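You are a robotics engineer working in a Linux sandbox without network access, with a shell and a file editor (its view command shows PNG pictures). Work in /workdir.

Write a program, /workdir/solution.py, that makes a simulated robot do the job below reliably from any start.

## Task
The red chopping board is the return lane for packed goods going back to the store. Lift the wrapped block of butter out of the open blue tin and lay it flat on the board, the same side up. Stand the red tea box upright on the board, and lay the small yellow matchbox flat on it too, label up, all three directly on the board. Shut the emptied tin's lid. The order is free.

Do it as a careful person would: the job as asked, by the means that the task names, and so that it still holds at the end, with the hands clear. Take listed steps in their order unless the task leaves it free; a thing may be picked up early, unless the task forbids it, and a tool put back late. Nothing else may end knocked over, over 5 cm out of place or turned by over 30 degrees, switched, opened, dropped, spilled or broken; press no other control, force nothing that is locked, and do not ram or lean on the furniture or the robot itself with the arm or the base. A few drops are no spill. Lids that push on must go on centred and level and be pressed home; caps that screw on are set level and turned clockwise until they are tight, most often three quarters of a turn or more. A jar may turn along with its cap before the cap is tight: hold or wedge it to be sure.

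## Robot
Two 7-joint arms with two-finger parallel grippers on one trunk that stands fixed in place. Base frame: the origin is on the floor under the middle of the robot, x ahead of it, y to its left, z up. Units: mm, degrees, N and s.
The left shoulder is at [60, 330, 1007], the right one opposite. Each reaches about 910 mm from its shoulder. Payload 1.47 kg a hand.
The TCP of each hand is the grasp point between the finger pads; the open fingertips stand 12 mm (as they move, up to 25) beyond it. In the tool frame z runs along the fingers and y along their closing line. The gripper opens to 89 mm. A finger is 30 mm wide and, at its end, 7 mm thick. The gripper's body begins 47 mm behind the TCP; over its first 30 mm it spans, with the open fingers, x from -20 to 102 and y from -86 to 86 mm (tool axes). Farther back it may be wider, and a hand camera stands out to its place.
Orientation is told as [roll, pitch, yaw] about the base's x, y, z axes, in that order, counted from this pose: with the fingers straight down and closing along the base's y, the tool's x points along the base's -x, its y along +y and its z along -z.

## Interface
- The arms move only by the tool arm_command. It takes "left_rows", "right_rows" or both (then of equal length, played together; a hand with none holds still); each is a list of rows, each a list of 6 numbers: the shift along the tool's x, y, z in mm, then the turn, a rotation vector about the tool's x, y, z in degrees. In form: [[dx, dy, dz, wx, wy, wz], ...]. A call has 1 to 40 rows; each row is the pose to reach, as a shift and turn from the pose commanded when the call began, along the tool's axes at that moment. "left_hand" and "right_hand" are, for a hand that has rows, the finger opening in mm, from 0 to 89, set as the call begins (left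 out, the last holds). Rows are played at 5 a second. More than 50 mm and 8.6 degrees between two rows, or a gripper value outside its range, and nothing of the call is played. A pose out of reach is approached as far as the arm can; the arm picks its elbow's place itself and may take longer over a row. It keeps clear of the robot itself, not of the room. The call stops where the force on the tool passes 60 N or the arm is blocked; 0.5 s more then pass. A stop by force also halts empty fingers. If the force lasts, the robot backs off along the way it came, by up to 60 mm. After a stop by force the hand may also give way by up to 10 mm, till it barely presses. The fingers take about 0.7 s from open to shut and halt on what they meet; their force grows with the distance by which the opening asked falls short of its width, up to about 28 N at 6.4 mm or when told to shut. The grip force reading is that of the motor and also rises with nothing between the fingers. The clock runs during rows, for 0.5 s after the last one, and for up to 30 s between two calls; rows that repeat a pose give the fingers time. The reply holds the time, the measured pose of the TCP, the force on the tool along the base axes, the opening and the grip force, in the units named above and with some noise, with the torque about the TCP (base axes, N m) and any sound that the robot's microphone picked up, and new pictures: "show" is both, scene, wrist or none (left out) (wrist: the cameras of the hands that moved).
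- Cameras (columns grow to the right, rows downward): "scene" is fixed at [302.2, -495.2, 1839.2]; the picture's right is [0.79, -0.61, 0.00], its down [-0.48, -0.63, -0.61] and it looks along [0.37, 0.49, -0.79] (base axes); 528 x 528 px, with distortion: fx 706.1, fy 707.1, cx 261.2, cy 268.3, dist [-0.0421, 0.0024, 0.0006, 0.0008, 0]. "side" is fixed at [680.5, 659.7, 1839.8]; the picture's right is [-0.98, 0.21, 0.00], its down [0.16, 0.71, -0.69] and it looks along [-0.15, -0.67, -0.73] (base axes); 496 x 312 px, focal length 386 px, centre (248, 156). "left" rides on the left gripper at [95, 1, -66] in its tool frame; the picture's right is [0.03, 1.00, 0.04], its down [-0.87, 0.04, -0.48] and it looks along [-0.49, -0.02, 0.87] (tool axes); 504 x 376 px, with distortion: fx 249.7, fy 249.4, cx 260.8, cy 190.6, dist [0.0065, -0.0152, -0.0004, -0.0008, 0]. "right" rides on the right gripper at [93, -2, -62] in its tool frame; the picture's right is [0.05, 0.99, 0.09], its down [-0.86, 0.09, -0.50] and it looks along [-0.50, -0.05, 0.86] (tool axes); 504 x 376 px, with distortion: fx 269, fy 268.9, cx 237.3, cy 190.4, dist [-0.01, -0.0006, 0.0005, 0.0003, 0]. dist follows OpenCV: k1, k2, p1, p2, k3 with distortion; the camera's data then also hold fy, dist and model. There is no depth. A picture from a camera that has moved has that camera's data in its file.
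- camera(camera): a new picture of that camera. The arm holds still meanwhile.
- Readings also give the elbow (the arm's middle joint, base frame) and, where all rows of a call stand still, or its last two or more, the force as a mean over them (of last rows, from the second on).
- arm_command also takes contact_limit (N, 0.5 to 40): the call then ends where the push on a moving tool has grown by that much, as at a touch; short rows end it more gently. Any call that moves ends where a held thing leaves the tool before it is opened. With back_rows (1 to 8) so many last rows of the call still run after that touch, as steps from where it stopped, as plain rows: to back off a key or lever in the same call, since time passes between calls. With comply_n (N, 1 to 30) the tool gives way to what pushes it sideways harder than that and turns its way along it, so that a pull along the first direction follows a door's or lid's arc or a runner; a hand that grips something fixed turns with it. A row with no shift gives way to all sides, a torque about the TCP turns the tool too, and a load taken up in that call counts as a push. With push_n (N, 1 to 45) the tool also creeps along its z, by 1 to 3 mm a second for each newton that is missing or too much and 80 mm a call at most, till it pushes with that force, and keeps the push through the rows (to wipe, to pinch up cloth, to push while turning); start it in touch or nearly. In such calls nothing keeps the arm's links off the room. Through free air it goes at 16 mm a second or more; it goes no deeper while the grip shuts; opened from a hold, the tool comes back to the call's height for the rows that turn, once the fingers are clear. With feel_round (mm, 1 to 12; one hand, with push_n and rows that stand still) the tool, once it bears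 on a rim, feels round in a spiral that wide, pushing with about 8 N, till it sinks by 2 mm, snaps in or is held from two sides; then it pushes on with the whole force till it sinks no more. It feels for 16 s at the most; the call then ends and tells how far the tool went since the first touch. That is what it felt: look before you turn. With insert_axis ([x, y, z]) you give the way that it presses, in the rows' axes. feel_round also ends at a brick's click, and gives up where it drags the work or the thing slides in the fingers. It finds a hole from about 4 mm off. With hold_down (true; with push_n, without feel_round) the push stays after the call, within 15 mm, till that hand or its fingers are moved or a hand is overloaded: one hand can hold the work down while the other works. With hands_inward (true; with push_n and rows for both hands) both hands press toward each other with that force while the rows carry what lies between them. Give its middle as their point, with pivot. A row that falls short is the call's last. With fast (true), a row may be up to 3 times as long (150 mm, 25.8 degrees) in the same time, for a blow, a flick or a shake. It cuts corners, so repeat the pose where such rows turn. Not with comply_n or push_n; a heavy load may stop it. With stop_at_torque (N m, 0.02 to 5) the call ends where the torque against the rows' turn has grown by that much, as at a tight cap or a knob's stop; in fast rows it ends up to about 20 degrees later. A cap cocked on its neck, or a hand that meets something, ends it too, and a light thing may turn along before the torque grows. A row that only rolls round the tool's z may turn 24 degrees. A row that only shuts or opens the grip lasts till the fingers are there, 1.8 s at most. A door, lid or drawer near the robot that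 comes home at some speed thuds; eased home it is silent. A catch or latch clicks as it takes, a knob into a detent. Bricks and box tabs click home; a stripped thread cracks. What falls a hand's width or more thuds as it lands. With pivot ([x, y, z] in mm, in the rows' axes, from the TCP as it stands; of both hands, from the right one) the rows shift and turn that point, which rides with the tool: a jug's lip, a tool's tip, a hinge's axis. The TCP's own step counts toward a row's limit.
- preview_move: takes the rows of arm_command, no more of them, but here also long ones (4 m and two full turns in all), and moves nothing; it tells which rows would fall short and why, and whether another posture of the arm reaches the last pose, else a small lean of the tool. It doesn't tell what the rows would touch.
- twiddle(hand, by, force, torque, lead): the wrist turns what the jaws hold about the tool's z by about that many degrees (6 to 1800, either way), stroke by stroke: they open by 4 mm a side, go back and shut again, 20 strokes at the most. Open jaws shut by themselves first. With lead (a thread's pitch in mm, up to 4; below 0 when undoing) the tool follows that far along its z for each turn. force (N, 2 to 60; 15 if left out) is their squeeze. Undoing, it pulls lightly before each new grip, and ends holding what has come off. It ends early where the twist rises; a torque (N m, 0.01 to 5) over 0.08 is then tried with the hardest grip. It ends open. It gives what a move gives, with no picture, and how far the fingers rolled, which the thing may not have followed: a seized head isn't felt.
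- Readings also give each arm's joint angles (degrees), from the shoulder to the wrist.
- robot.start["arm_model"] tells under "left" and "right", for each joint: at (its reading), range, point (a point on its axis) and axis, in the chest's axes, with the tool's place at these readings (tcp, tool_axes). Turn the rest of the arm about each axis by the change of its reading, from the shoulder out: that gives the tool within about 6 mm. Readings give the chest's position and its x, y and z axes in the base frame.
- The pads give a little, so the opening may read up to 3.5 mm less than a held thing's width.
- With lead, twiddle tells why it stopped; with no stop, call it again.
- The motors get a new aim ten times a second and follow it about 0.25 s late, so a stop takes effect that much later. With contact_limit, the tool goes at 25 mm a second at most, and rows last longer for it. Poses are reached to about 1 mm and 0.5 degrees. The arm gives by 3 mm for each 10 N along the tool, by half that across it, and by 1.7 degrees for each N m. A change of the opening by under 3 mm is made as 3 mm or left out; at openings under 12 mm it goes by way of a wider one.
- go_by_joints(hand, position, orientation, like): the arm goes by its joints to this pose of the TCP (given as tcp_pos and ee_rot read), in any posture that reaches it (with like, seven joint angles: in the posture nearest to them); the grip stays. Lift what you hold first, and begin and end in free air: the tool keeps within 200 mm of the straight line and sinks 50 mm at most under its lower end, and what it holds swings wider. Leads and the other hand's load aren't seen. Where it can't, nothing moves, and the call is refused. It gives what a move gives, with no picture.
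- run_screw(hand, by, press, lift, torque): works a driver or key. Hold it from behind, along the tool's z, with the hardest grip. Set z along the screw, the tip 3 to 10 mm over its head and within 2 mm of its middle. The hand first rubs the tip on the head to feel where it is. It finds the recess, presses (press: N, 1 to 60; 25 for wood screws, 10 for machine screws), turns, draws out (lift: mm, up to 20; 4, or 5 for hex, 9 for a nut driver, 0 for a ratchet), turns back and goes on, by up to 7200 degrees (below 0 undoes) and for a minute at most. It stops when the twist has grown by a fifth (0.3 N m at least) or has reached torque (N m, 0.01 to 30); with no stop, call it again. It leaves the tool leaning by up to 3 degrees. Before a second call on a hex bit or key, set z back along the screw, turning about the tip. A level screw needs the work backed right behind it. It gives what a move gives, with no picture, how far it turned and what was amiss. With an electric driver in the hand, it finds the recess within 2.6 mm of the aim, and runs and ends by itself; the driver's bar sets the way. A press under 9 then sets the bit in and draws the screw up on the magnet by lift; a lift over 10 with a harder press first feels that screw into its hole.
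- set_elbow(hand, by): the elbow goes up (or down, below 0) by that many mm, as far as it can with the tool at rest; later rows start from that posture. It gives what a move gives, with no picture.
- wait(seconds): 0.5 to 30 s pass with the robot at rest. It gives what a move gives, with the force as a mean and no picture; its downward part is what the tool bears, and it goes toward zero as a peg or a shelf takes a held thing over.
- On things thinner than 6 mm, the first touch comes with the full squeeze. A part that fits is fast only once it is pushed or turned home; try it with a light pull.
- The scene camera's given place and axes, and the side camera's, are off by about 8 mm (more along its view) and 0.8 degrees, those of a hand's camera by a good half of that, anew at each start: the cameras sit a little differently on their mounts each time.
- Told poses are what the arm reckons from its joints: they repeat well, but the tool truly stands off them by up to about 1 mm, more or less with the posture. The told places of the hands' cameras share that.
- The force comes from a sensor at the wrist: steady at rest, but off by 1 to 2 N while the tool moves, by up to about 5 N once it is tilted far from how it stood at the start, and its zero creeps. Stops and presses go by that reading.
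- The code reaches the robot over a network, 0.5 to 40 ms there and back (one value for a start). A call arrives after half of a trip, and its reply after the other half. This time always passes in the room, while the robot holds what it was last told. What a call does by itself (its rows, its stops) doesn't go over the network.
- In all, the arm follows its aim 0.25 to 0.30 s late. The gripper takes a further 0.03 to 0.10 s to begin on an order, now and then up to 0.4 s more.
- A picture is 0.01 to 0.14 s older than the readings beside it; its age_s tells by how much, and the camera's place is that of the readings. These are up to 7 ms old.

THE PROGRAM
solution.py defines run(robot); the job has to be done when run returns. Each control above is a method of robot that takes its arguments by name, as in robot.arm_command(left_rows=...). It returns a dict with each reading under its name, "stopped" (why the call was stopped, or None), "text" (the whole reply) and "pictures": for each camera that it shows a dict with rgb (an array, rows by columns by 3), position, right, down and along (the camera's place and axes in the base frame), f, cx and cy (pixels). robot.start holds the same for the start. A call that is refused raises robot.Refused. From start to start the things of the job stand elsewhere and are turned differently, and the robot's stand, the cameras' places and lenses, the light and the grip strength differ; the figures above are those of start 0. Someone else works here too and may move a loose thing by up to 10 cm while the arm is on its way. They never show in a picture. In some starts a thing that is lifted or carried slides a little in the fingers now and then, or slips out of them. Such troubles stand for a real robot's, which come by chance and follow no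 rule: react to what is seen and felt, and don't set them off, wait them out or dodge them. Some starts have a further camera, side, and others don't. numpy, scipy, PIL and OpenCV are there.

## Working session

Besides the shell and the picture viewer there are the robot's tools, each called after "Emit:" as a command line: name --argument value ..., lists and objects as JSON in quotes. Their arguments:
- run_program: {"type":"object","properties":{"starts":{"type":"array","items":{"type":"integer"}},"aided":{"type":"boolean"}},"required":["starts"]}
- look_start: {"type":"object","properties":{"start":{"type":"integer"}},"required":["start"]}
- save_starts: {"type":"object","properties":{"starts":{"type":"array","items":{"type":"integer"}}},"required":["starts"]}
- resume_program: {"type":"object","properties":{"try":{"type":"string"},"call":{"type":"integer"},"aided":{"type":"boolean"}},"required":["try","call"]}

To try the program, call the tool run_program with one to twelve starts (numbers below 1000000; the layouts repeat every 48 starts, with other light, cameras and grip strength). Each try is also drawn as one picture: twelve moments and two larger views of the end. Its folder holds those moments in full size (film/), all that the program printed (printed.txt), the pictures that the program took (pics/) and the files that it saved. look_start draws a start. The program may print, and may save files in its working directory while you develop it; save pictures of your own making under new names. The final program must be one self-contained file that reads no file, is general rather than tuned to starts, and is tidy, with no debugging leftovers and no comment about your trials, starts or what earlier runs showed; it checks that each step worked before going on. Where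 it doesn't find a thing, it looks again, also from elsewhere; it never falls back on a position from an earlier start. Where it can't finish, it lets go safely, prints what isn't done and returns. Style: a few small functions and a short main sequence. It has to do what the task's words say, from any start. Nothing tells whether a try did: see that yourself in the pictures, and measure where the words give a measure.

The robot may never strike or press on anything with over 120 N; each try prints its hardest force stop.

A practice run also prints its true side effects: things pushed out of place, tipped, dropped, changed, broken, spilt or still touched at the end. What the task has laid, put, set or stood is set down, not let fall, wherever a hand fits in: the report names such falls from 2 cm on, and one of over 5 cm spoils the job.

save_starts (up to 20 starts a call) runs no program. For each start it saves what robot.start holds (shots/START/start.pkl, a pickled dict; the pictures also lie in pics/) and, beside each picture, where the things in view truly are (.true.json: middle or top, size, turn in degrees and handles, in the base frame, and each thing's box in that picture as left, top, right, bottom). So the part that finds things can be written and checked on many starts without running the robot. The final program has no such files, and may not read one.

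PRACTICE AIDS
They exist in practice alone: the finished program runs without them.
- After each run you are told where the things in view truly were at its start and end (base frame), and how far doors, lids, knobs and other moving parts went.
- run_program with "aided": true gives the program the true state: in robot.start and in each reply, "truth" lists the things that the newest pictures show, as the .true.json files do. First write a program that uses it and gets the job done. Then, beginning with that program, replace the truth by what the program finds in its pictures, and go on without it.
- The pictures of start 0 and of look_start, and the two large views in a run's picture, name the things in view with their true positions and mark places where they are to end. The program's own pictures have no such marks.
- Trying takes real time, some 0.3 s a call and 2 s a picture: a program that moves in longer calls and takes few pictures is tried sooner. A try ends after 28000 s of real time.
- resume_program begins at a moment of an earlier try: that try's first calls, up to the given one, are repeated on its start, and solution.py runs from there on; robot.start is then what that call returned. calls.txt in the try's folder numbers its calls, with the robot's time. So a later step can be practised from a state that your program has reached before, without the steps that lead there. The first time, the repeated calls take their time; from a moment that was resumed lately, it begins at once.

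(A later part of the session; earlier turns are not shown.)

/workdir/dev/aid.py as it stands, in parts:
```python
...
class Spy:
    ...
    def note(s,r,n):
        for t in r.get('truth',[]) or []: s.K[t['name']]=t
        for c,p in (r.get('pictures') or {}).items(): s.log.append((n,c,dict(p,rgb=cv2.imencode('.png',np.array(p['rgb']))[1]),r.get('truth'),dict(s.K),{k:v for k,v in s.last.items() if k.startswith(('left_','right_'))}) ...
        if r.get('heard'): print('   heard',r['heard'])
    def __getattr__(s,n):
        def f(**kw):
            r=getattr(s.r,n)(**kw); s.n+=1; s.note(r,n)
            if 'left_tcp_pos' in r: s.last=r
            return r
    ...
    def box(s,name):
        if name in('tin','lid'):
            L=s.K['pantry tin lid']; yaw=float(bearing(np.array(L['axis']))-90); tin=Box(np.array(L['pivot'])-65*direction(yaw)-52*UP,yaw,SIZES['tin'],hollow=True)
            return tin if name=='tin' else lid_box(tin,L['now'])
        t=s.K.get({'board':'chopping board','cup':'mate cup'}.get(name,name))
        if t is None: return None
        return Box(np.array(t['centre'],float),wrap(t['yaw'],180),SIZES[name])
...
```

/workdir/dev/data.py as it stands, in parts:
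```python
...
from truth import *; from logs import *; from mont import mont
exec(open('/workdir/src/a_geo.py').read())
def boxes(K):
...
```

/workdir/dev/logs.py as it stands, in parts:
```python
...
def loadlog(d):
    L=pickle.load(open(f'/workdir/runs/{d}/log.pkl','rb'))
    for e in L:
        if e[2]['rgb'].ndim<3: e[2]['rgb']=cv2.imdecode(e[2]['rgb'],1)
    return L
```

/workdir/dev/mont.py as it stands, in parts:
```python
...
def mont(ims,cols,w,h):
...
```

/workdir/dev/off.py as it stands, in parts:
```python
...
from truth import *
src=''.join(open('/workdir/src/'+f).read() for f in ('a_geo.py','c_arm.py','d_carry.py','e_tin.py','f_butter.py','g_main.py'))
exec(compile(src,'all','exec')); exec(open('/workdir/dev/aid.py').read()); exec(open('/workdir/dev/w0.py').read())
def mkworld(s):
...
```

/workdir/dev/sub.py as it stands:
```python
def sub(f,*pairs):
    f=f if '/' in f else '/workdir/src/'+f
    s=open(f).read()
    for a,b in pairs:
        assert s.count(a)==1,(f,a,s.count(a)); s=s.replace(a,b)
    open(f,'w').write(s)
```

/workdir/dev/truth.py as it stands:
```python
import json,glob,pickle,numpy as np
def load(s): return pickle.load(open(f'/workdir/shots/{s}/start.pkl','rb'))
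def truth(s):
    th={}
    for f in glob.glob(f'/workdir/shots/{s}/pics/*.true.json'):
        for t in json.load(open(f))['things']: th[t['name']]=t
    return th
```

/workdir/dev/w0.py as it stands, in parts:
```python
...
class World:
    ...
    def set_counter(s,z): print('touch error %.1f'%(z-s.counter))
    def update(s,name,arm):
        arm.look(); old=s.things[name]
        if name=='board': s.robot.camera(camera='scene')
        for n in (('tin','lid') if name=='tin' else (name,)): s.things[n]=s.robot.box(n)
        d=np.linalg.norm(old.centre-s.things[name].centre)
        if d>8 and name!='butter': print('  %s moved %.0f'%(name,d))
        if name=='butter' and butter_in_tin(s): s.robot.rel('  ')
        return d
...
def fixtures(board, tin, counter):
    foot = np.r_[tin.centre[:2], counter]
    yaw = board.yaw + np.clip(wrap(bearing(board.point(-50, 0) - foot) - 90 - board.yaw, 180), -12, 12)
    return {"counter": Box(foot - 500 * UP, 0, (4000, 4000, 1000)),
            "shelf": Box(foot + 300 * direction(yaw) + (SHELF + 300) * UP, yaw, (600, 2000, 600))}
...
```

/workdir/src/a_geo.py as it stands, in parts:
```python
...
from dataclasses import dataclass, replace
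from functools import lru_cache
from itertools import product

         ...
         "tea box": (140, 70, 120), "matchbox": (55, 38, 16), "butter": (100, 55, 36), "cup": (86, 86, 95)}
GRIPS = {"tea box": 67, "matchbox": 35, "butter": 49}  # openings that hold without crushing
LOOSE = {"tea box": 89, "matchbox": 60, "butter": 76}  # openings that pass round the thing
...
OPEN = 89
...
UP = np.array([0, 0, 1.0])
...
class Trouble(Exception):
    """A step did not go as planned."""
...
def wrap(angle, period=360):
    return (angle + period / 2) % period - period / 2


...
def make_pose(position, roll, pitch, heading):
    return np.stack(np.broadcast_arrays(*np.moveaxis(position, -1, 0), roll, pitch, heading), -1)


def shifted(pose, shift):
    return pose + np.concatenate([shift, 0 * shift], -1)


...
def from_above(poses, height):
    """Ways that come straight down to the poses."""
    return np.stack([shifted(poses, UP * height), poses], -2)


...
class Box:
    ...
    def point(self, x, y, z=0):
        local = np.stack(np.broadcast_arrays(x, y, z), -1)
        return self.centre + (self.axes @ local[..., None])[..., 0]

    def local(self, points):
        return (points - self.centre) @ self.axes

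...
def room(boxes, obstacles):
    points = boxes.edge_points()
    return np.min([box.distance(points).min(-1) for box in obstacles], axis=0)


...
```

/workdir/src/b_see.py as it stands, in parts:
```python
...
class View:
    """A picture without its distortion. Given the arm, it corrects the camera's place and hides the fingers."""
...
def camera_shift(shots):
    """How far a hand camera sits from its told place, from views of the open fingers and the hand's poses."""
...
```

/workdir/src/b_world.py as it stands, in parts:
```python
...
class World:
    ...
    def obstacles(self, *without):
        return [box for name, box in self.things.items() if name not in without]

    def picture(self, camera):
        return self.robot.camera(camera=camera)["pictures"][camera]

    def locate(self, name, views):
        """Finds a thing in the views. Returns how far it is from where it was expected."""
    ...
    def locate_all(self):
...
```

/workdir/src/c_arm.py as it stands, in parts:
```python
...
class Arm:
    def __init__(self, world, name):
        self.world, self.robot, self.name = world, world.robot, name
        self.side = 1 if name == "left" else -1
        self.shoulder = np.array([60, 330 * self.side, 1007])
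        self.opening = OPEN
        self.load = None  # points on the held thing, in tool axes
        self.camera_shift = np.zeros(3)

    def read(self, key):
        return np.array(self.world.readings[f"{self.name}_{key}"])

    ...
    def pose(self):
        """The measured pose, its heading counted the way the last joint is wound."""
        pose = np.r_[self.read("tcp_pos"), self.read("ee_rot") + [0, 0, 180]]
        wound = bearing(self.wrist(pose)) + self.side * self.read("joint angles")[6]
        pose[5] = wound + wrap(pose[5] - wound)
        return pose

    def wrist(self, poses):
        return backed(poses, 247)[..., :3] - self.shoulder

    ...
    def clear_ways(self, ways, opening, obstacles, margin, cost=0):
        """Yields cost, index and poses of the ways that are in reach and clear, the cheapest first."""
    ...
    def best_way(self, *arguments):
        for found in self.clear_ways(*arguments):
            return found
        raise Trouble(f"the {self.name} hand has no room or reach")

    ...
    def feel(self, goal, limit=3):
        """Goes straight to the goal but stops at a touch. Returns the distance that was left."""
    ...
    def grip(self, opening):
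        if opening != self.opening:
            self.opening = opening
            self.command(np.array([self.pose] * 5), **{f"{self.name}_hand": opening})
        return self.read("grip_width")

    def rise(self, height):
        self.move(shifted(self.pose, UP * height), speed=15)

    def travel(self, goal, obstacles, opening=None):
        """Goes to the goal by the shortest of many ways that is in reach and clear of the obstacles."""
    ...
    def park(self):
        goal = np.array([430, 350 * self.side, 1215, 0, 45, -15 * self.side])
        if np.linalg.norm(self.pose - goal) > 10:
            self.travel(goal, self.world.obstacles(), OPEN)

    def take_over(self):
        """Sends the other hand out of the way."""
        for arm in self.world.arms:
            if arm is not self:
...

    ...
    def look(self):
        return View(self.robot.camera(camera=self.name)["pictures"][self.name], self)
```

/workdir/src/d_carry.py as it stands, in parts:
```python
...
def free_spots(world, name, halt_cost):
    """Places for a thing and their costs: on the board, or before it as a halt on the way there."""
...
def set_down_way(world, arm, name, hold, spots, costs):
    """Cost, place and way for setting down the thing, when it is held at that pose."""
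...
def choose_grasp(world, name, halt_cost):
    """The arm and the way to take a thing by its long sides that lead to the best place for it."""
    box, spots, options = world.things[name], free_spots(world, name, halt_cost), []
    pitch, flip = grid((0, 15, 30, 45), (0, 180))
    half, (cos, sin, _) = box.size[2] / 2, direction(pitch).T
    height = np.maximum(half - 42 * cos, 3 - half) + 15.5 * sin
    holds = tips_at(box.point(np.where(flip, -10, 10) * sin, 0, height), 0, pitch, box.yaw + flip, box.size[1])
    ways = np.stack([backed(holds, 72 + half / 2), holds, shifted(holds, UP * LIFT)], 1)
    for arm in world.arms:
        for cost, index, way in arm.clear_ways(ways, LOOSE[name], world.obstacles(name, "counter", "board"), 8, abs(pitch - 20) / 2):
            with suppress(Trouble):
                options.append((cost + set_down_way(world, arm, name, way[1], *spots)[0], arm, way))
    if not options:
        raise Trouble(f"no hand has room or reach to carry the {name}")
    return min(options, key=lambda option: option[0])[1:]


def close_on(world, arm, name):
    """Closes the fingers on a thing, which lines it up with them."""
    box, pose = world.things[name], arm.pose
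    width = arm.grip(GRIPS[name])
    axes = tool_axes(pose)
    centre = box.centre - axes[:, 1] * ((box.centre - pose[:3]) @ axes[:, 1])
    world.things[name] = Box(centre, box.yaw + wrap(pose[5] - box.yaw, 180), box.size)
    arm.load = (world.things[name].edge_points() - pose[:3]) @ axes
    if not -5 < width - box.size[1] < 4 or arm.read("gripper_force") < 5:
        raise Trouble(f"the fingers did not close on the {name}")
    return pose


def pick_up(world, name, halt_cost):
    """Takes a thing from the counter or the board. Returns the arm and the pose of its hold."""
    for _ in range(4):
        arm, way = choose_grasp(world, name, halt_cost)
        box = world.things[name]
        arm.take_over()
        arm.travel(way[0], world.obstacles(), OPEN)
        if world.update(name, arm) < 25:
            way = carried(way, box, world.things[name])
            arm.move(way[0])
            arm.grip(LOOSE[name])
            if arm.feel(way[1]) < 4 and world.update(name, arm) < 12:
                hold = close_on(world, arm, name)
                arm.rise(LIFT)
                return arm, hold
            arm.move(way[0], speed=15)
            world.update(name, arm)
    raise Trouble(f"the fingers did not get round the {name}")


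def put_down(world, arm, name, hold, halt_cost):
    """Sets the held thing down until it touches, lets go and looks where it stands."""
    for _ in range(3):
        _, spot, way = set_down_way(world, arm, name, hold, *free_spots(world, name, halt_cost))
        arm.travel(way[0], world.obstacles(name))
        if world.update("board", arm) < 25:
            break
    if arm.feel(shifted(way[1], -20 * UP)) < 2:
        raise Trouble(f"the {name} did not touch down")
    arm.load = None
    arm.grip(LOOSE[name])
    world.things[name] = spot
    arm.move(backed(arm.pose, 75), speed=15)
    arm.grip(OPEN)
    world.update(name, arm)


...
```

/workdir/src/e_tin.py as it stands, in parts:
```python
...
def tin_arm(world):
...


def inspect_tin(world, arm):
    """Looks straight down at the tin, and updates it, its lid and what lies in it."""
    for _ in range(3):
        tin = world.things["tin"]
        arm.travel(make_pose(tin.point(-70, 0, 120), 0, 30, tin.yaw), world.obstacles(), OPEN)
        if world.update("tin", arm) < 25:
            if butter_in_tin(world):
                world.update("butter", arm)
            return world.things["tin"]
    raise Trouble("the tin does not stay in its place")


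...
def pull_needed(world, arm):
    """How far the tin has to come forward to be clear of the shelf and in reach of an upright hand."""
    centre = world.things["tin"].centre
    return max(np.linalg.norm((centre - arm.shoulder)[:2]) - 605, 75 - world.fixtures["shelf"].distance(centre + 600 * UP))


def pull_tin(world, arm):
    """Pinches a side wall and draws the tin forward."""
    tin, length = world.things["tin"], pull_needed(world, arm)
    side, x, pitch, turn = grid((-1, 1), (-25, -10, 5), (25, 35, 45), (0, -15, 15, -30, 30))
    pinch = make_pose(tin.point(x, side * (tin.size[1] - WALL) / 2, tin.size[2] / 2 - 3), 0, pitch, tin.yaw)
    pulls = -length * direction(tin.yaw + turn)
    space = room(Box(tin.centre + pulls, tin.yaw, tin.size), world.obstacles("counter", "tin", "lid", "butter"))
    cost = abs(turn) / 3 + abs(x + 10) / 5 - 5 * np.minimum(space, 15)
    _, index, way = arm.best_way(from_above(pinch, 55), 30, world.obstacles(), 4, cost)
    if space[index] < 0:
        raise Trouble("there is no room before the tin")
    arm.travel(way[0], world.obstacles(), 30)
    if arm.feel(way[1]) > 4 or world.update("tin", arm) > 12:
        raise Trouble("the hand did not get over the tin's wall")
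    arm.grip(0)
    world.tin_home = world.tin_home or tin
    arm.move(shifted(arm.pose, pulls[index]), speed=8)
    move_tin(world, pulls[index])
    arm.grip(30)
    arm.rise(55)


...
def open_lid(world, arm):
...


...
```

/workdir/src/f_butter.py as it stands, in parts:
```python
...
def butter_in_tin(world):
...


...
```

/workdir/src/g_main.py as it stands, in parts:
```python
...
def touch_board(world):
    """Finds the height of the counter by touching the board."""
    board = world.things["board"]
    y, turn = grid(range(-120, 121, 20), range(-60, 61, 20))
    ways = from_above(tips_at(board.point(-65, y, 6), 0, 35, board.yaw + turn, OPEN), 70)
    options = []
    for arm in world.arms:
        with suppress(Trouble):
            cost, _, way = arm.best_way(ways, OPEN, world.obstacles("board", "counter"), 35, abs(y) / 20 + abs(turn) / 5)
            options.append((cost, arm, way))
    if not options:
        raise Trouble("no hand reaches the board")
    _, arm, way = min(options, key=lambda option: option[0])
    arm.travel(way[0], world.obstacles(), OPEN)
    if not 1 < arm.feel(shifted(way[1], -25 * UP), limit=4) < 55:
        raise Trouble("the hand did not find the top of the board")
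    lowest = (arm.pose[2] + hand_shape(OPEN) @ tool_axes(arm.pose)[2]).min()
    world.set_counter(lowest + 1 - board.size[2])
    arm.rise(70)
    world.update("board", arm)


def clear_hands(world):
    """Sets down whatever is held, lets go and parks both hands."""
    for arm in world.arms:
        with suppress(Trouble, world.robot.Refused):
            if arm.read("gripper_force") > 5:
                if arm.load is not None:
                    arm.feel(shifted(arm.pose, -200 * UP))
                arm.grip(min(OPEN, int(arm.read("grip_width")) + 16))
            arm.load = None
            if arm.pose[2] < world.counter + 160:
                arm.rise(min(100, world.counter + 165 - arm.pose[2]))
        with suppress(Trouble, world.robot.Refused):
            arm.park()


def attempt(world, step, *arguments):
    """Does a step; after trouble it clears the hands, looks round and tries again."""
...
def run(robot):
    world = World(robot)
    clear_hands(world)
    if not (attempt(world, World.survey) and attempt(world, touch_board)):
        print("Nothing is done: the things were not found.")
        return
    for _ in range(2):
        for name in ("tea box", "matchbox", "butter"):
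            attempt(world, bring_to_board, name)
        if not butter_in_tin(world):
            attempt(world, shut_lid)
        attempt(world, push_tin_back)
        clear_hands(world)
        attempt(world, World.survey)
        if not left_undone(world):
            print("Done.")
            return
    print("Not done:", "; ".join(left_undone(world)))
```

```bash
cd /workdir && for d in runs/025* runs/026* runs/027* runs/028* runs/029* runs/030*; do echo "$d"; tail -c 700 $d/printed.txt | cut -c1-330; done; tail -25 solution.py
```

```text
runs/025_start1
[588.1 312.3 940.4  -0.3   0.2 -90.2] [-0.3 -0.2  3.5] 51.5 12.7
runs/026_start1
6.1) 55.9 5.2 [-0.7  0.   2.7]
54 (54.5, 1.5) 54.1 1.1 [-0.2 -0.3  0.1]
53 (53.6, 0.1) 53.6 0.7 [ 0.1  0.  -0.3]
52 (52.4, 2.0) 52.4 1.4 [ 0.  -0.2  0.2]
53 (53.1, 0.1) 53.1 0.8 [ 0.1 -0.3  0.2]
51 (51.3, 3.9) 50.8 3.5 [ 0.4 -0.1  0.4]
53 (53.1, 0.1) 53.1 0.5 [ 0.2 -0.2  0.3]
50 (50.4, 4.4) 49.9 4.1 [-0.2 -0.3  0.2]
53 (53.1, 0.3) 53.1 0.2 [ 0.2 -0.2 -0.3]
49 (49.9, 3.6) 49.2 1.9 [ 0.1 -0.5  0. ]
53 (53.1, 0.1) 53.1 0.0 [ 0.3 -0.5  0.2]
49 (48.8, 2.0) 48.8 1.9 [ 0.4 -0.4  0.5]
49 (49.2, 1.8) 49.2 1.2 [ 0.3 -0.4  0.2]
53 (53.1, 0.1) 53.1 0.0 [ 0.4 -0.3 -0.2]
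{'name': 'butter', 'centre': [587.0, 308.0, 920.0], 'size': [100.0, 55.0, 36.0], 'yaw': -90.0, 'tilt': 0, 'foot_top_z': [902.0, 938.0]}
runs/027_start1
53 55.2/10.6N/3.3 54.5/6.9N/-2.3 54.1/7.1N/-2.2 54.1/7.0N/-2.1 52.9/1.5N/-2.4! 52.9/1.6N/-2.4 [588.0, 309.0, 985.0]
52.5 52.4/1.9N/0.4 52.4/2.1N/-2.3 52.4/1.9N/-2.1 51.5/0.0N/0.3! 51.5/0.1N/0.1! 51.5/0.1N/0.2 [588.0, 308.0, 920.0]
52 52.9/2.8N/0.9 52.4/2.2N/-2.0 52.4/1.7N/-1.9 52.4/2.0N/-2.1 52.4/1.8N/-2.3 52.4/1.9N/-2.3 [587.0, 308.0, 999.0]
51.5 52.0/0.2N/0.0 52.0/0.0N/-0.1 52.0/0.2N/0.0 52.0/0.0N/0.0 52.0/0.0N/-0.1 52.0/0.1N/-0.1 [588.0, 309.0, 920.0]
51 49.9/2.6N/0.3 48.8/0.5N/1.4! 52.0/0.0N/0.0 52.0/0.1N/0.0 52.0/0.1N/0.0 52.0/0.2N/0.1 [588.0, 309.0, 920.0]
51 49.9/2.7N/0.4 49.7/2.3N/-2.1 49.7/1.8N/-2.0 49.7/2.0N/-2.2 49.7/2.2N/-2.1 49.7/2.1N/-2.1 [587.0, 308.0, 1000.0]
runs/028_start20
.3 -236.8] 5 lid 98
pull_tin right t=34 call 19
   butter [-9.6  7.7] -50 tin [ 575.3 -243.8] 5 lid 98
push_butter right t=54 call 29
   butter [-5.4 10.3] -47 tin [ 575.3 -243.8] 5 lid 98
57 56.8/0.0 56.8/0.7 | 55 55.1/0.3 55.1/1.0 | 54 53.0/3.1 53.0/3.0 | 53 52.7/0.2 53.0/0.7 | 52 52.0/3.7 52.0/4.0 | 54 53.7/0.0 53.7/0.0 | 53 53.0/1.2 53.0/0.7 | 52 52.0/3.9 52.0/3.6 | 
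52 52.4/2.3 52.4/1.6/-1.6 52.4/1.9/-1.6 52.4/1.6/-1.5 52.4/1.6/-1.5 -19.200000000000045 0
52 52.4/1.7 52.4/2.0/-1.5 52.4/2.2/-1.5 52.4/2.2/-1.7 52.4/2.0/-1.5 -18.299999999999955 0
52 52.0/3.9 52.0/3.5/-1.4 52.0/2.9/-1.7 52.0/3.5/-1.2 52.0/3.6/-1.8 -19.0 0
54 53.7/0.0 | 53 52.7/0.0 | 52 51.7/0.1 | 51 50.7/0.0 | 50 49.6/0.1 | 
runs/028_start25
9] -20 lid 104
pull_tin right t=35 call 19
   butter [-1.5  1.5] -43 tin [ 635.9 -263.9] -20 lid 104
57 56.4/0.2 56.4/0.1 | 55 55.2/0.7 54.7/0.3 | 54 54.5/1.9 54.5/1.9 | 53 55.2/0.0 53.3/2.1 | 52 52.8/1.8 52.3/1.5 | 54 54.0/1.2 54.0/0.7 | 53 53.5/1.9 53.5/1.3 | 52 52.3/2.2 52.3/2.2 | 
52 51.6/3.3 51.6/2.6/-3.8 51.6/2.5/-3.8 51.6/1.9/-4.0 51.6/2.3/-3.6 -19.700000000000045 0
52 52.3/2.3 52.3/1.1/-3.2ght hand): the held thing left the tool; 51.6/0.1/-0.2 51.6/0.0/0.0 51.6/0.0/0.0 -97.70000000000005 0
52 52.3/1.8 52.3/1.1/-2.3ght hand): the held thing left the tool; 51.6/0.0/0.0 51.6/0.1/-0.1 51.6/0.0/0.5 -97.89999999999998 0
54 53.5/0.0 | 53 52.8/0.1 | 52 51.6/0.1 | 51 50.9/0.0 | 50 49.7/0.1 | 
runs/028_start27
 [0.5 0.3] 25 tin [ 618.6 -138.4] 13 lid 103
57 57.9/1.8 57.9/2.3 | 55 55.7/2.7 55.7/2.4 | 54 54.7/2.4 54.7/2.6 | 53 53.6/3.0 53.6/2.8 | 52 52.8/3.6 52.8/3.8 | 54 54.4/1.0 54.4/1.3 | 53 54.1/1.7 53.1/11.9 | 52 53.1/3.0 53.1/3.6 | 
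52 53.1/2.7 53.1/3.1/-4.1 52.0/0.1/-0.4ght hand): the held thing left the tool; 52.0/0.1/-0.5 52.0/0.1/-0.2 -92.5 0
52 53.1/3.2 53.1/3.4/-1.2ght hand): the held thing left the tool; 52.0/0.1/-0.3ght hand): the held thing left the tool; 52.0/0.1/0.1 52.0/0.1/-0.5 -95.59999999999991 0
52 53.1/2.9 53.1/3.9/-3.9 52.0/0.0/0.0ght hand): the held thing left the tool; 52.0/0.1/-0.6 52.0/0.1/-0.6 -97.0 0
54 54.1/0.0 | 53 53.1/0.1 | 52 52.0/0.1 | 51 51.2/0.0 | 50 49.9/0.0 | 
runs/029_start0
68.0/0.1
57 57.2/0.0 57.2/0.0 | 55 56.4/3.9 56.4/3.6 | 54 56.0/6.6 56.0/6.9 | 53 55.6/10.2 55.6/10.3 | 52 55.2/14.1 55.2/13.9 | 54 56.0/4.9 56.0/5.8 | 53 55.6/10.4 55.6/10.3 | 52 55.2/12.2 55.2/12.3 | 51 54.8/15.3 54.8/15.2 | 50 54.8/17.8 54.8/18.5 | 49 54.4/17.0 54.4/17.2 | 54 55.6/4.4 55.6/4.1 | 
runs/030_start27
68.0/0.1/-0.1 [ 618.7 -137.3  950.     0.1   -0.3 -130.2]
50 52.5/6.6/0.5 52.5/6.4/0.3 52.5/6.0/0.3 52.5/6.7/0.4 up 52.0/5.8/-3.9 52.0/5.5/-3.6 52.0/6.4/-3.6 52.0/6.2/-4.2 -20 0
50 52.5/6.3/1.4 52.5/6.2/1.5 52.5/6.1/1.5 52.5/6.0/1.5 up 52.0/5.6/-3.8 49.9/0.0/-0.5! 49.9/0.1/-0.2 49.9/0.1/-0.3 -100 0
50 52.5/5.7/1.0 52.5/5.8/1.1 52.5/6.5/1.2 52.5/5.8/1.1 up 52.5/5.5/-3.4 52.5/6.0/-3.7 52.5/6.0/-3.8 52.5/5.6/-3.7 -20 0
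50 52.5/5.6/0.5 52.5/5.6/0.5 52.5/5.8/0.5 52.5/6.2/0.5 up 52.5/5.0/-3.5 52.5/5.4/-3.7 52.5/5.7/-3.7 52.5/5.4/-3.8 -20 0
            if {'butter','pantry tin lid'}<={t['name'] for t in tr}: return
        print('stale')
    def box(s,name):
        if name in('tin','lid'):
            L=s.K['pantry tin lid']; yaw=float(bearing(np.array(L['axis']))-90); tin=Box(np.array(L['pivot'])-65*direction(yaw)-52*UP,yaw,SIZES['tin'],hollow=True)
            return tin if name=='tin' else lid_box(tin,L['now'])
        t=s.K.get({'board':'chopping board','cup':'mate cup'}.get(name,name))
        if t is None: return None
        return Box(np.array(t['centre'],float),wrap(t['yaw'],180),SIZES[name])
    def rel(s,tag=''):
        tin,b=s.box('tin'),s.box('butter')
        print(tag,'butter',tin.local(b.centre)[:2],'%.0f'%wrap(b.yaw-tin.yaw,180),'tin',tin.centre[:2],'%.0f'%tin.yaw,'lid %.0f'%s.box('lid').pitch)
class W: pass
def run(robot):
    robot=Spy(robot); w=W(); w.robot=robot; w.readings=robot.wait(seconds=0.5); a=Arm(w,'right'); p=a.pose
    R=lambda:'%.1f/%.1f/%.1f'%(a.read('grip_width'),a.read('gripper_force'),a.read('ft_force')[2])
    print(R(),p)
    for g in (50,50,50,50):
        a.grip(g); o=[R()]
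        for k in range(3): w.readings=robot.wait(seconds=2); o.append(R())
        o.append('up')
        for k in range(4):
            st=a.command(steps([a.pose,shifted(a.pose,UP*20)],8)); o.append(R()+('!' if st else ''))
        robot.camera(camera=a.name); print(g,*o,'%.0f'%(robot.K['butter']['centre'][2]-a.pose[2]),robot.K['butter']['tilt'])
        a.feel(p); a.grip(68); a.feel(p)
```

```bash
cd /workdir && for d in runs/012* runs/013* runs/014* runs/015*; do echo "$d"; tail -c 600 $d/printed.txt | cut -c1-500; echo; done
```

```text
runs/012_start0
69.0 69.6 1.4 None | 68.5 69.6 2.2 None | 68.0 69.2 3.9 None lift -1.2 3.7 | 67.5 69.2 4.8 None | 67.0 68.8 5.4 None lift -1.1 5.1 | 66.5 68.8 8.1 None | 66.0 68.4 10.3 None | 65.5 68.4 10.9 None | 65.0 68.0 11.4 None | 64.5 67.6 12.0 None | 64.0 66.8 10.9 None | 63.5 66.4 12.0 None | 63.0 66.4 13.3 None | 62.5 65.6 14.1 None | 

runs/012_start10
69.0 70.0 1.9 None | 68.5 70.0 2.7 None | 68.0 69.6 4.5 None lift -1.0 4.5 | 67.5 69.6 4.7 None | 67.0 69.2 7.6 None lift -1.2 7.5 | 66.5 69.2 7.9 None | 66.0 69.2 8.6 None | 65.5 69.2 10.0 None | 65.0 69.2 11.2 None | 64.5 68.7 13.2 None | 64.0 68.7 13.3 None | 63.5 68.7 13.5 None | 63.0 68.7 14.3 None | 62.5 68.7 17.5 None | 

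runs/012_start23
69.0 69.5 2.4 None | 68.5 69.5 2.3 None | 68.0 69.5 4.6 None lift -0.8 4.4 | 67.5 69.5 5.1 None | 67.0 69.2 5.9 None lift -0.8 5.4 | 66.5 69.2 8.0 None | 66.0 69.2 8.0 None | 65.5 69.2 8.5 None | 65.0 69.2 10.8 None | 64.5 68.8 11.3 None | 64.0 68.8 13.3 None | 63.5 68.8 14.0 None | 63.0 68.8 15.9 None | 62.5 68.8 16.4 None | 

runs/012_start27
69.0 69.6 1.4 None | 68.5 69.1 2.1 None | 68.0 69.1 2.7 None lift -1.0 2.0 | 67.5 68.8 4.6 None | 67.0 68.5 5.2 None lift -0.9 4.6 | 66.5 68.5 5.0 None | 66.0 68.5 5.2 None | 65.5 67.5 6.4 None | 65.0 67.2 6.6 None | 64.5 66.9 6.6 None | 64.0 65.9 6.9 None | 63.5 65.9 6.4 None | 63.0 65.3 7.1 None | 62.5 64.8 6.7 None | 

runs/013_start10
.Refused; s.K={}; s.log=[]; s.note(robot.start,'start'); s.last=robot.start
                                                                                                      ~~~~~~^^^^^^^^^^^^^^^^^^^^^
  File "solution.py", line 370, in note
    for c,p in (r.get('pictures') or {}).items(): s.log.append((n,c,p,r.get('truth'),{k:v for k,v in getattr(s,'last',r).items() if k.startswith(('left_','right_'))}))
                                                                                                     ^^^^^^^^^^^^^^^^^^^^^^^^^
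AttributeError: 'function' object has no attribute 'items'

runs/013_start11
.Refused; s.K={}; s.log=[]; s.note(robot.start,'start'); s.last=robot.start
                                                                                                      ~~~~~~^^^^^^^^^^^^^^^^^^^^^
  File "solution.py", line 370, in note
    for c,p in (r.get('pictures') or {}).items(): s.log.append((n,c,p,r.get('truth'),{k:v for k,v in getattr(s,'last',r).items() if k.startswith(('left_','right_'))}))
                                                                                                     ^^^^^^^^^^^^^^^^^^^^^^^^^
AttributeError: 'function' object has no attribute 'items'

runs/014_start10
()>25: pull_tin(w,arm)
                                                                                ~~~~~~~~^^^^^^^
  File "solution.py", line 330, in pull_tin
    arm.travel(way[0], world.obstacles())
    ~~~~~~~~~~^^^^^^^^^^^^^^^^^^^^^^^^^^^
  File "solution.py", line 263, in travel
    return self.move(*way[1:], speed=20 if low else 35, near=False)
           ~~~~~~~~~^^^^^^^^^^^^^^^^^^^^^^^^^^^^^^^^^^^^^^^^^^^^^^^
  File "solution.py", line 224, in move
    raise Trouble(stopped or f"the {self.name} hand did not reach its pose")
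<run_path>.Trouble: the right hand did not reach its pose

runs/014_start11
tin = inspect_tin(world, arm)
  File "solution.py", line 309, in inspect_tin
    arm.travel(make_pose(tin.point(-70, 0, 120), 0, 30, tin.yaw), world.obstacles())
    ~~~~~~~~~~^^^^^^^^^^^^^^^^^^^^^^^^^^^^^^^^^^^^^^^^^^^^^^^^^^^^^^^^^^^^^^^^^^^^^^
  File "solution.py", line 263, in travel
    return self.move(*way[1:], speed=20 if low else 35, near=False)
           ~~~~~~~~~^^^^^^^^^^^^^^^^^^^^^^^^^^^^^^^^^^^^^^^^^^^^^^^
  File "solution.py", line 224, in move
    raise Trouble(stopped or f"the {self.name} hand did not reach its pose")
<run_path>.Trouble: the right hand did not reach its pose

runs/015_start10
[array([-11.2, -48.1,  -1.1, 133.7,  22.1,  55.1, -33.6]), array([  9.8, -50.5, -13.1, 134.7,   2.9,  51.6, -18.5])]
start butter [-1.4 14.5] -7 tin [ 697.6 -278.5] -7 lid 100
pulled butter [-3.8 17.2] -6 tin [ 627.6 -267.5] -7 lid 100
  left 5.4 [-0.1  0.6  0.8] [-1.1  0.1  5. ] [ 0.6 -0.1  6.2] dz -1.1 turn -34 None
dragged butter [-0.9  1.8] -34 tin [ 629.6 -267.9] -8 lid 100
  left 5.4 [0.2 0.4 0. ] [-0.9  0.   4.9] [ 0.9 -1.1  7.1] dz -1.2 turn -6 None
dragged butter [-0.6 -0.2] -39 tin [ 629.6 -267.9] -8 lid 101

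runs/015_start11
[array([  4.8, -49.6, -10.3, 134.6,   8.1,  51.9, -22.4]), array([  5.9, -49.9, -10.9, 134.6,   6.7,  51.8, -21.5])]
start butter [-16.3  -7.2] 82 tin [ 734.4 -235.4] -12 lid 87
pulled butter [-17.5  -6.4] 82 tin [ 664.4 -220.4] -12 lid 87
opened butter [-17.5  -6.4] 82 tin [ 664.4 -220.4] -12 lid 87
  left 6.4 [-0.5 -0.1  1. ] [-0.9  0.2  4.9] [-0.5 -1.7  7.8] dz -0.9 turn -42 None
dragged butter [-17.6  -6.7] 82 tin [ 682.8 -220.4] -22 lid 100
  left 6.3 [-0.4  0.1  0.8] [-1.1 -0.1  4.5] [-0.5 -1.1  7.2] dz -1.0 turn -42 None
dragged butter [-17.4  -7.1] 82 tin [ 700.6 -219.1] -31 lid 101
```

```bash
cd /workdir/dev && cp -r ../src src_old2 && python - <<'E'
from sub import sub
sub('a_geo.py',("import lru_cache","import lru_cache, partial"),('"butter": 49}','"butter": 52}'))
sub('c_arm.py',("        self.camera_shift = np.zeros(3)\n","        self.finger_views, self.camera_shift = [], np.zeros(3)\n"),
("""        return View(self.robot.camera(camera=self.name)["pictures"][self.name], self)
""","""        picture = self.world.picture(self.name)
        if self.opening == OPEN and len(self.finger_views) < 5:
            self.finger_views.append((View(picture), self.pose))
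            self.camera_shift = camera_shift(self.finger_views)
        return View(picture, self)

    def spot(self, name):
        \"\"\"Finds a thing with the hand's camera. Returns how far it is from where it was expected.\"\"\"
        return self.world.locate(name, [self.look()])


def best_arm(world, ways, obstacles, margin, cost):
    \"\"\"The arm that has the cheapest clear way with open fingers, and that way. The other arm makes room.\"\"\"
    options = [(price, arm, way) for arm in world.arms
               for price, _, way in islice(arm.clear_ways(ways, OPEN, obstacles, margin, cost), 1)]
    if not options:
        raise Trouble("no hand has room or reach")
    _, arm, way = min(options, key=lambda option: option[0] + np.linalg.norm(option[1].wrist(option[2][0])) / 20)
    arm.take_over()
    return arm, way
"""),("[430, 350 * self.side, 1215, 0, 45","[430, 350 * self.side, 1240, 0, 45"))
sub('a_geo.py',("import product","import islice, product"))
sub('d_carry.py',("""    width = arm.grip(GRIPS[name])
""","""    for opening in range(GRIPS[name], GRIPS[name] - 3, -1):
        arm.grip(opening + 4)
        squeeze = box.size[1] - arm.grip(opening)
        if arm.read("gripper_force") > 4 or squeeze > 3.5:
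            break
"""),("""    if not -5 < width - box.size[1] < 4 or arm.read("gripper_force") < 5:""","""    if squeeze < -4 or arm.read("gripper_force") < 1:"""),
("world.update(name, arm) < 25","arm.spot(name) < 25"),("world.update(name, arm) < 12","arm.spot(name) < 15"),("            world.update(name, arm)\n    raise","            arm.spot(name)\n    raise"),
("""    for _ in range(3):
        _, spot, way = set_down_way(world, arm, name, hold, *free_spots(world, name, halt_cost))
        arm.travel(way[0], world.obstacles(name))
        if world.update("board", arm) < 25:
            break
""","""    _, spot, way = set_down_way(world, arm, name, hold, *free_spots(world, name, halt_cost))
    arm.travel(way[0], world.obstacles(name))
"""),("    world.update(name, arm)\n","    arm.spot(name)\n"),
("height = np.maximum(half - 42 * cos, 3 - half) + 15.5 * sin","height = np.maximum(half - 42 * cos + 15.5 * sin, (3 if name == \"matchbox\" else 14) + 15.5 * sin - half)"))
sub('e_tin.py',("""        arm.travel(make_pose(tin.point(-70, 0, 120), 0, 30, tin.yaw), world.obstacles(), OPEN)
""","""        back = np.arange(0, 100, 10)
        poses = make_pose(tin.point(-55 - back, 0, 140), 0, 34 + back / 4, tin.yaw)
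        arm.travel(arm.best_way(from_above(poses, 1), OPEN, world.obstacles(), 15, back)[2][1], world.obstacles(), OPEN)
"""),('world.update("tin", arm) < 25','arm.spot("tin") < 25'),('world.update("butter", arm)','arm.spot("butter")'),('world.fixtures["shelf"]','world.things["shelf"]'),(' or world.update("tin", arm) > 12',' or arm.spot("tin") > 15'))
sub('g_main.py',("""    options = []
    for arm in world.arms:
        with suppress(Trouble):
            cost, _, way = arm.best_way(ways, OPEN, world.obstacles("board", "counter"), 35, abs(y) / 20 + abs(turn) / 5)
            options.append((cost, arm, way))
    if not options:
        raise Trouble("no hand reaches the board")
    _, arm, way = min(options, key=lambda option: option[0])
""","""    arm, way = best_arm(world, ways, world.obstacles("board", "counter"), 35, abs(y) / 20 + abs(turn) / 5)
"""),("""    world.set_counter(lowest + 1 - board.size[2])
    arm.rise(70)
    world.update("board", arm)
""","""    world.counter = lowest - board.size[2]
    arm.rise(70)
    world.locate_all()
"""),("""            if arm.read("gripper_force") > 5:
                if arm.load is not None:
                    arm.feel(shifted(arm.pose, -200 * UP))
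                arm.grip(min(OPEN, int(arm.read("grip_width")) + 16))
            arm.load = None
""","""            if arm.load is not None and arm.read("gripper_force") > 1:
                arm.feel(shifted(arm.pose, (world.counter + 25 - arm.pose[2]) * UP))
            if arm.load is not None or arm.read("gripper_force") > 5 and arm.read("grip_width") > 1:
                arm.grip(min(OPEN, int(arm.read("grip_width")) + 16))
            arm.load = None
"""),("    world = World(robot)\n    clear_hands(world)\n","    world = World(robot)\n"))
E
cat > w1.py <<'E'

# ---- logging of the vision against the truth
LOG=open('trace.txt','w')
def say(*a): print(*a,file=LOG,flush=True)
_loc=World.locate
def _locate(s,name,views):
    try: d=_loc(s,name,views)
    except Trouble: say('   see %s FAILED %.2f'%(name,_last[0])); raise
    b=s.things[name]; t=s.robot.box(name) if s.robot.K else None; o='   see %s #%d s%.2f moved %.0f'%(name,len(s.robot.log)-1,_last[0],d)
    if t is not None:
        e=np.linalg.norm((b.centre-t.centre)[:2]); o+=' err %s %.1f'%(b.centre-t.centre,wrap(b.yaw-t.yaw,180))
        if name=='tin': o+=' lid %.0f/%.0f'%(s.things['lid'].pitch,s.robot.box('lid').pitch)
        if e>8 or abs(wrap(b.yaw-t.yaw,180))>8: o+=' BAD'
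    if name=='butter' and butter_in_tin(s): o+=' rel %s %.0f'%(s.things['tin'].local(b.centre)[:2],wrap(b.yaw-s.things['tin'].yaw,180))
    say(o); return d
World.locate=_locate
_con=consensus; _last=[0]
def consensus(*a):
    r=_con(*a); _last[0]=r[1]; return r
_fc=find_cup
def find_cup(w,v):
    r=_fc(w,v); say('   cup',r and r.centre,'%.2f'%getattr(w,'cupvotes',0)); return r
def _tr(f):
    def g(*a,**k):
        if a[0].robot.n>MAXCALLS: raise SystemExit('too long')
        r=f(*a,**k)
        if r is not False and not (r is None and f.__name__=='grasp_butter'): say(f.__name__,*[x.name if isinstance(x,Arm) else x for x in a if isinstance(x,(str,Arm))],'t=%.0f call %d'%(a[0].readings['time_s'],a[0].robot.n))
        return r
    g.__name__=f.__name__; return g
for _n in 'touch_board pick_up put_down pull_tin open_lid push_butter centre_butter grasp_butter shut_lid push_tin_back clear_hands'.split():
    if _n in globals(): globals()[_n]=_tr(globals()[_n])
_co=close_on
def close_on(w,arm,name):
    try: return _co(w,arm,name)
    finally: say('   grip',name,arm.opening,arm.read('grip_width'),arm.read('gripper_force'))
MAXCALLS=600
_run=run
def run(robot):
    spy=Spy(robot)
    try: _run(spy)
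    finally: pickle.dump(spy.log,open('log.pkl','wb')); pickle.dump(spy.moves,open('moves.pkl','wb')); print('t=%.0f calls %d'%(spy.last['time_s'],spy.n))
E
python - <<'E'
from sub import sub
sub('/workdir/dev/aid.py',("s.log=[];","s.log=[]; s.moves=[];"),("print('   heard',r['heard'])","say('   heard',r['heard'])"),("if 'left_tcp_pos' in r: s.last=r","if 'left_tcp_pos' in r: s.last=r; s.moves.append((s.n,{k:v for k,v in r.items() if k not in('pictures','text','truth')}))"),("cv2.imencode('.png',np.array(p['rgb']))","cv2.imencode('.jpg',np.array(p['rgb']),[1,98,cv2.IMWRITE_JPEG_SAMPLING_FACTOR,cv2.IMWRITE_JPEG_SAMPLING_FACTOR_444])"))
E
cat > aided.sh <<'E'
#!/bin/bash
cd /workdir; cat src/a_geo.py src/b_see.py src/c_arm.py src/b_world.py src/d_carry.py src/e_tin.py src/f_butter.py src/g_main.py > dev/clean.py
cat dev/clean.py dev/aid.py dev/w1.py "$@" > solution.py; python -c "import ast;ast.parse(open('solution.py').read())"
E
cat > x1.py <<'E'
def _run(robot):
    world=World(robot)
    if attempt(world,World.survey) and attempt(world,touch_board):
        for n in('tea box','matchbox'): attempt(world,bring_to_board,n)
        arm=tin_arm(world)
        for _ in range(4):
            inspect_tin(world,arm)
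            if pull_needed(world,arm)>20: pull_tin(world,arm)
            elif world.things['lid'].pitch<96: open_lid(world,arm)
            else: break
E
cd .. && dev/aided.sh dev/x1.py
```

```text
(no output)
```

Emit:
run_program --starts '[19,2]' --aided true

```text
start 19: the program ran to its end; ended at 143 s after 66 calls; force stops 0; side effects: biscuit tin was pushed out of place; butter was dragged, not carried; picture: runs/031_start19/film.png
truly, at the start (base frame, mm): butter middle [497.0, -554.0, 922.0], turned -138.0 degrees; chopping board middle [725.0, -361.0, 906.0], turned 147.0 degrees; tea box middle [436.0, -308.0, 960.0], turned 86.0 degrees; matchbox middle [721.0, -62.0, 908.0], turned -172.0 degrees; pantry tin lid middle [543.0, -611.0, 1065.0], turned to 103.7 degrees (shut 0.0, open 105.0)
truly, at the end (base frame, mm): butter middle [443.0, -511.0, 922.0], turned -138.0 degrees; chopping board middle [726.0, -361.0, 906.0], turned 147.0 degrees; tea box middle [785.0, -254.0, 972.0], turned 147.0 degrees; matchbox middle [687.0, -352.0, 920.0], turned 177.0 degrees; pantry tin lid middle [489.0, -568.0, 1065.0], turned to 103.8 degrees (shut 0.0, open 105.0); pantry tin middle [423.0, -517.0, 950.0], turned -128.0 degrees; thermos flask middle [542.0, -752.0, 1037.0], turned 84.0 degrees; lid middle [542.0, -752.0, 1182.0], turned 84.0 degrees; matchbox tray middle [687.0, -352.0, 917.0], slid to 0.0 (shut 0.0, open 38.0); straw tin lid middle [663.0, -780.0, 1106.0], turned 162.0 degrees; straw tin middle [663.0, -780.0, 1000.0], turned 162.0 degrees; lid middle [449.0, -915.0, 1024.0], turned 162.0 degrees; glass bowl middle [775.0, -618.0, 950.0], turned -149.0 degrees; highball middle [523.0, -702.0, 1432.0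], turned -138.0 degrees
truly, parts that move: pantry tin lid turns from 0 (shut) to 105 (open) degrees: 103.7 at the start, 103.7 to 103.8 on the way, 103.8 at the end; matchbox tray slides from 0 (shut) to 38 (open) mm: 0 at the start, 0 to 0 on the way, 0 at the end; gas cooker oven knob turns from 0 (shut) to 210 (open) degrees: -0 at the start, -0 to -0 on the way, -0 at the end; gas cooker small ring knob turns from 0 (shut) to 160 (open) degrees: -0 at the start, -0 to -0 on the way, -0 at the end
t=143 calls 66

start 2: the program ran to its end; ended at 194 s after 113 calls; force stops 0; side effects: biscuit tin was pushed out of place; butter was dragged, not carried; picture: runs/031_start2/film.png
truly, at the start (base frame, mm): butter middle [641.0, 400.0, 918.0], turned 122.0 degrees; chopping board middle [448.0, 672.0, 902.0], turned -133.0 degrees; tea box middle [456.0, 413.0, 956.0], turned -55.0 degrees; matchbox middle [206.0, 827.0, 904.0], turned -36.0 degrees; pantry tin lid middle [706.0, 441.0, 1064.0], turned to 87.3 degrees (shut 0.0, open 105.0)
truly, at the end (base frame, mm): butter middle [576.0, 361.0, 918.0], turned 122.0 degrees; chopping board middle [448.0, 672.0, 902.0], turned -133.0 degrees; tea box middle [338.0, 736.0, 968.0], turned 47.0 degrees; matchbox middle [427.0, 633.0, 916.0], turned 47.0 degrees; pantry tin lid middle [654.0, 408.0, 1062.0], turned to 99.5 degrees (shut 0.0, open 105.0); pantry tin middle [588.0, 366.0, 946.0], turned -57.0 degrees; matchbox tray middle [427.0, 633.0, 913.0], slid to 0.0 (shut 0.0, open 38.0); straw tin lid middle [824.0, 610.0, 1102.0], turned -121.0 degrees; straw tin middle [824.0, 610.0, 996.0], turned -121.0 degrees; thermos flask middle [914.0, 515.0, 1033.0],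 turned -135.0 degrees; lid middle [914.0, 515.0, 1178.0], turned -135.0 degrees; glass bowl middle [686.0, 718.0, 947.0], turned -61.0 degrees; highball middle [761.0, 463.0, 1429.0], turned -50.0 degrees; painted jug middle [653.0, -647.0, 1014.0], turned -142.0 degrees
truly, parts that move: pantry tin lid turns from 0 (shut) to 105 (open) degrees: 87.3 at the start, 87.3 to 99.5 on the way, 99.5 at the end; matchbox tray slides from 0 (shut) to 38 (open) mm: 0 at the start, 0 to 0 on the way, 0 at the end; gas cooker oven knob turns from 0 (shut) to 210 (open) degrees: 0 at the start, 0 to 0 on the way, 0 at the end
survey: no clear way for the left hand
survey: no clear way for the left hand
survey: no clear way for the left hand
t=193 calls 113
```

```bash
cd /workdir && cat runs/031_start19/trace.txt runs/031_start2/trace.txt | tr -s ' ' | grep -v clear_hands; cd dev; cat > v11.py <<'E'
from data import *
ims=[]
for a in sys.argv[1:]:
    d,idx=a.split(':'); L=loadlog(d)
    for i in map(int,idx.split(',')): ims.append((f'{d} {i} {L[i][1]}',L[i][2]['rgb'][...,::-1]))
cv2.imwrite('m0.png',mont(ims,min(4,len(ims)),480,360))
E
python v11.py 031_start19:8,9,-2,-1
```

```text
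 see tin #9 s0.90 moved 0 err [ 5.9 -2.5 0. ] 0.7 lid 99/104
 see board #9 s0.87 moved 0 err [ 2.1 -0.3 0. ] 0.1
 see tea box #9 s0.90 moved 0 err [1.9 0.8 0. ] -1.3
 see matchbox #9 s0.94 moved 0 err [0.3 1. 0. ] 0.4
 see butter FAILED 0.49
 cup [827.4 -54.7 947.5] 1.71
 see tin #9 s1.20 moved 2 err [ 6.6 -3.3 -1.1] 0.7 lid 99/104
 see board #9 s1.17 moved 2 err [ 1.9 -0.5 -1.1] 0.3
 see tea box #9 s1.20 moved 1 err [ 2.2 0.7 -1.1] -1.2
 see matchbox #9 s1.24 moved 1 err [ 0.7 1.3 -1.1] 0.3
 see butter FAILED 0.50
 cup [828.8 -53.1 946.4] 1.70
touch_board t=48 call 18
 see tea box #10 s0.75 moved 93 err [-3.4 -0.9 -1.1] -0.4
 see tea box #11 s1.16 moved 5 err [ 0.7 -0.1 -1.1] 0.1
 see tea box #12 s0.68 moved 4 err [ 2.7 -0.2 -1.1] -1.1
 grip tea box 67 69.2 7.5
pick_up tea box t=79 call 29
 see tea box #13 s1.00 moved 1 err [-0.5 -0.2 -1.1] 0.0
put_down right tea box t=90 call 35
 see matchbox #14 s1.24 moved 1 err [-0.2 0.6 -1.1] 0.5
 see matchbox #15 s1.22 moved 1 err [-1.1 -0. -1.1] 0.7
 grip matchbox 35 38.0 18.4
pick_up matchbox t=107 call 44
 see matchbox #16 s1.24 moved 2 err [ 0.2 0.8 -1.1] 0.5
put_down right matchbox t=120 call 51
 see tin #17 s1.16 moved 8 err [ 0.7 0.3 -1.1] 0.3 lid 105/104
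 see butter #18 s0.93 moved 88 err [ 1. 0.2 -1.1] -0.2 rel [11.9 16.9] 79
 see tin #19 s0.85 moved 4 err [-1.5 2.3 -1.1] 1.0 lid 92/104
pull_tin right t=139 call 62
 see tin #20 s1.20 moved 4 err [ 1.2 0.8 -1.1] 0.3 lid 105/104
 see butter #21 s1.22 moved 2 err [ 0.3 1. -1.1] -0.2 rel [11.6 17. ] 79
 see tin #23 s0.88 moved 0 err [-5.7 4.6 4. ] -0.1 lid 84/87
 see board #23 s0.79 moved 0 err [-5.1 -1.7 4. ] 0.5
 see tea box #23 s0.88 moved 0 err [-2.4 0.3 4. ] 2.0
 see matchbox #23 s0.90 moved 0 err [-3. -2.4 4. ] -0.4
 see butter FAILED 0.50
 cup [ 38.4 726.1 947.5] 0.61
 see tin #39 s1.17 moved 1 err [-6.1 4.2 4. ] -0.3 lid 84/87
 see board #39 s1.08 moved 1 err [-5.8 -2. 4. ] 0.4
 see tea box #39 s1.15 moved 3 err [-3.8 0.6 4. ] 0.9
 see matchbox #39 s1.20 moved 0 err [-3.1 -2.5 4. ] -0.5
 see butter FAILED 0.48
 cup [ 36.5 725.3 947.5] 0.64
 see tin #39 s1.16 moved 6 err [-2.2 4.7 0.2] 0.1 lid 86/87
 see board #39 s1.10 moved 5 err [-4.6 0.3 0.2] 0.4
 see tea box #39 s1.17 moved 6 err [-2.1 2.4 0.2] 2.5
 see matchbox #39 s1.19 moved 5 err [-3.5 0.7 0.2] -0.4
 see butter FAILED 0.48
 cup [ 34.7 729.9 943.7] 0.72
touch_board t=79 call 55
 see tea box #40 s1.18 moved 4 err [-0.7 0.8 0.2] 0.8
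 see tea box #41 s0.68 moved 3 err [0.9 2.5 0.2] 0.0
 grip tea box 67 70.0 9.6
pick_up tea box t=100 call 63
 see tea box #42 s0.98 moved 1 err [-0.8 0.2 0.2] 0.5
put_down left tea box t=111 call 69
 see matchbox #43 s1.24 moved 4 err [0.9 0. 0.2] -0.4
 see matchbox #44 s1.22 moved 1 err [ 0.4 -0.8 0.2] -0.2
 grip matchbox 35 37.9 18.8
pick_up matchbox t=130 call 79
 see matchbox #45 s1.23 moved 0 err [ 0.5 -0. 0.2] 0.6
put_down left matchbox t=149 call 87
 see tin #46 s1.17 moved 4 err [-1. 0.7 0.2] -0.0 lid 90/87
 see butter #47 s0.93 moved 93 err [-0.9 0.5 0.2] 0.6 rel [-12.7 1. ] 90
 see tin #48 s0.70 moved 6 err [-3.4 2.4 0.2] -2.1 lid 105/87
pull_tin left t=168 call 98
 see tin #49 s1.17 moved 5 err [-1.3 0.5 0.2] -0.1 lid 90/87
 see butter #50 s1.22 moved 2 err [-0.5 -0.2 0.2] 0.5 rel [-12.6 1.5] 90
open_lid left t=185 call 108
 see tin #51 s1.18 moved 0 err [-1.1 0.8 0.2] -0.1 lid 105/100
 see butter #52 s1.23 moved 0 err [-0.4 0.2 0.2] 0.4 rel [-12.7 1.7] 90
```

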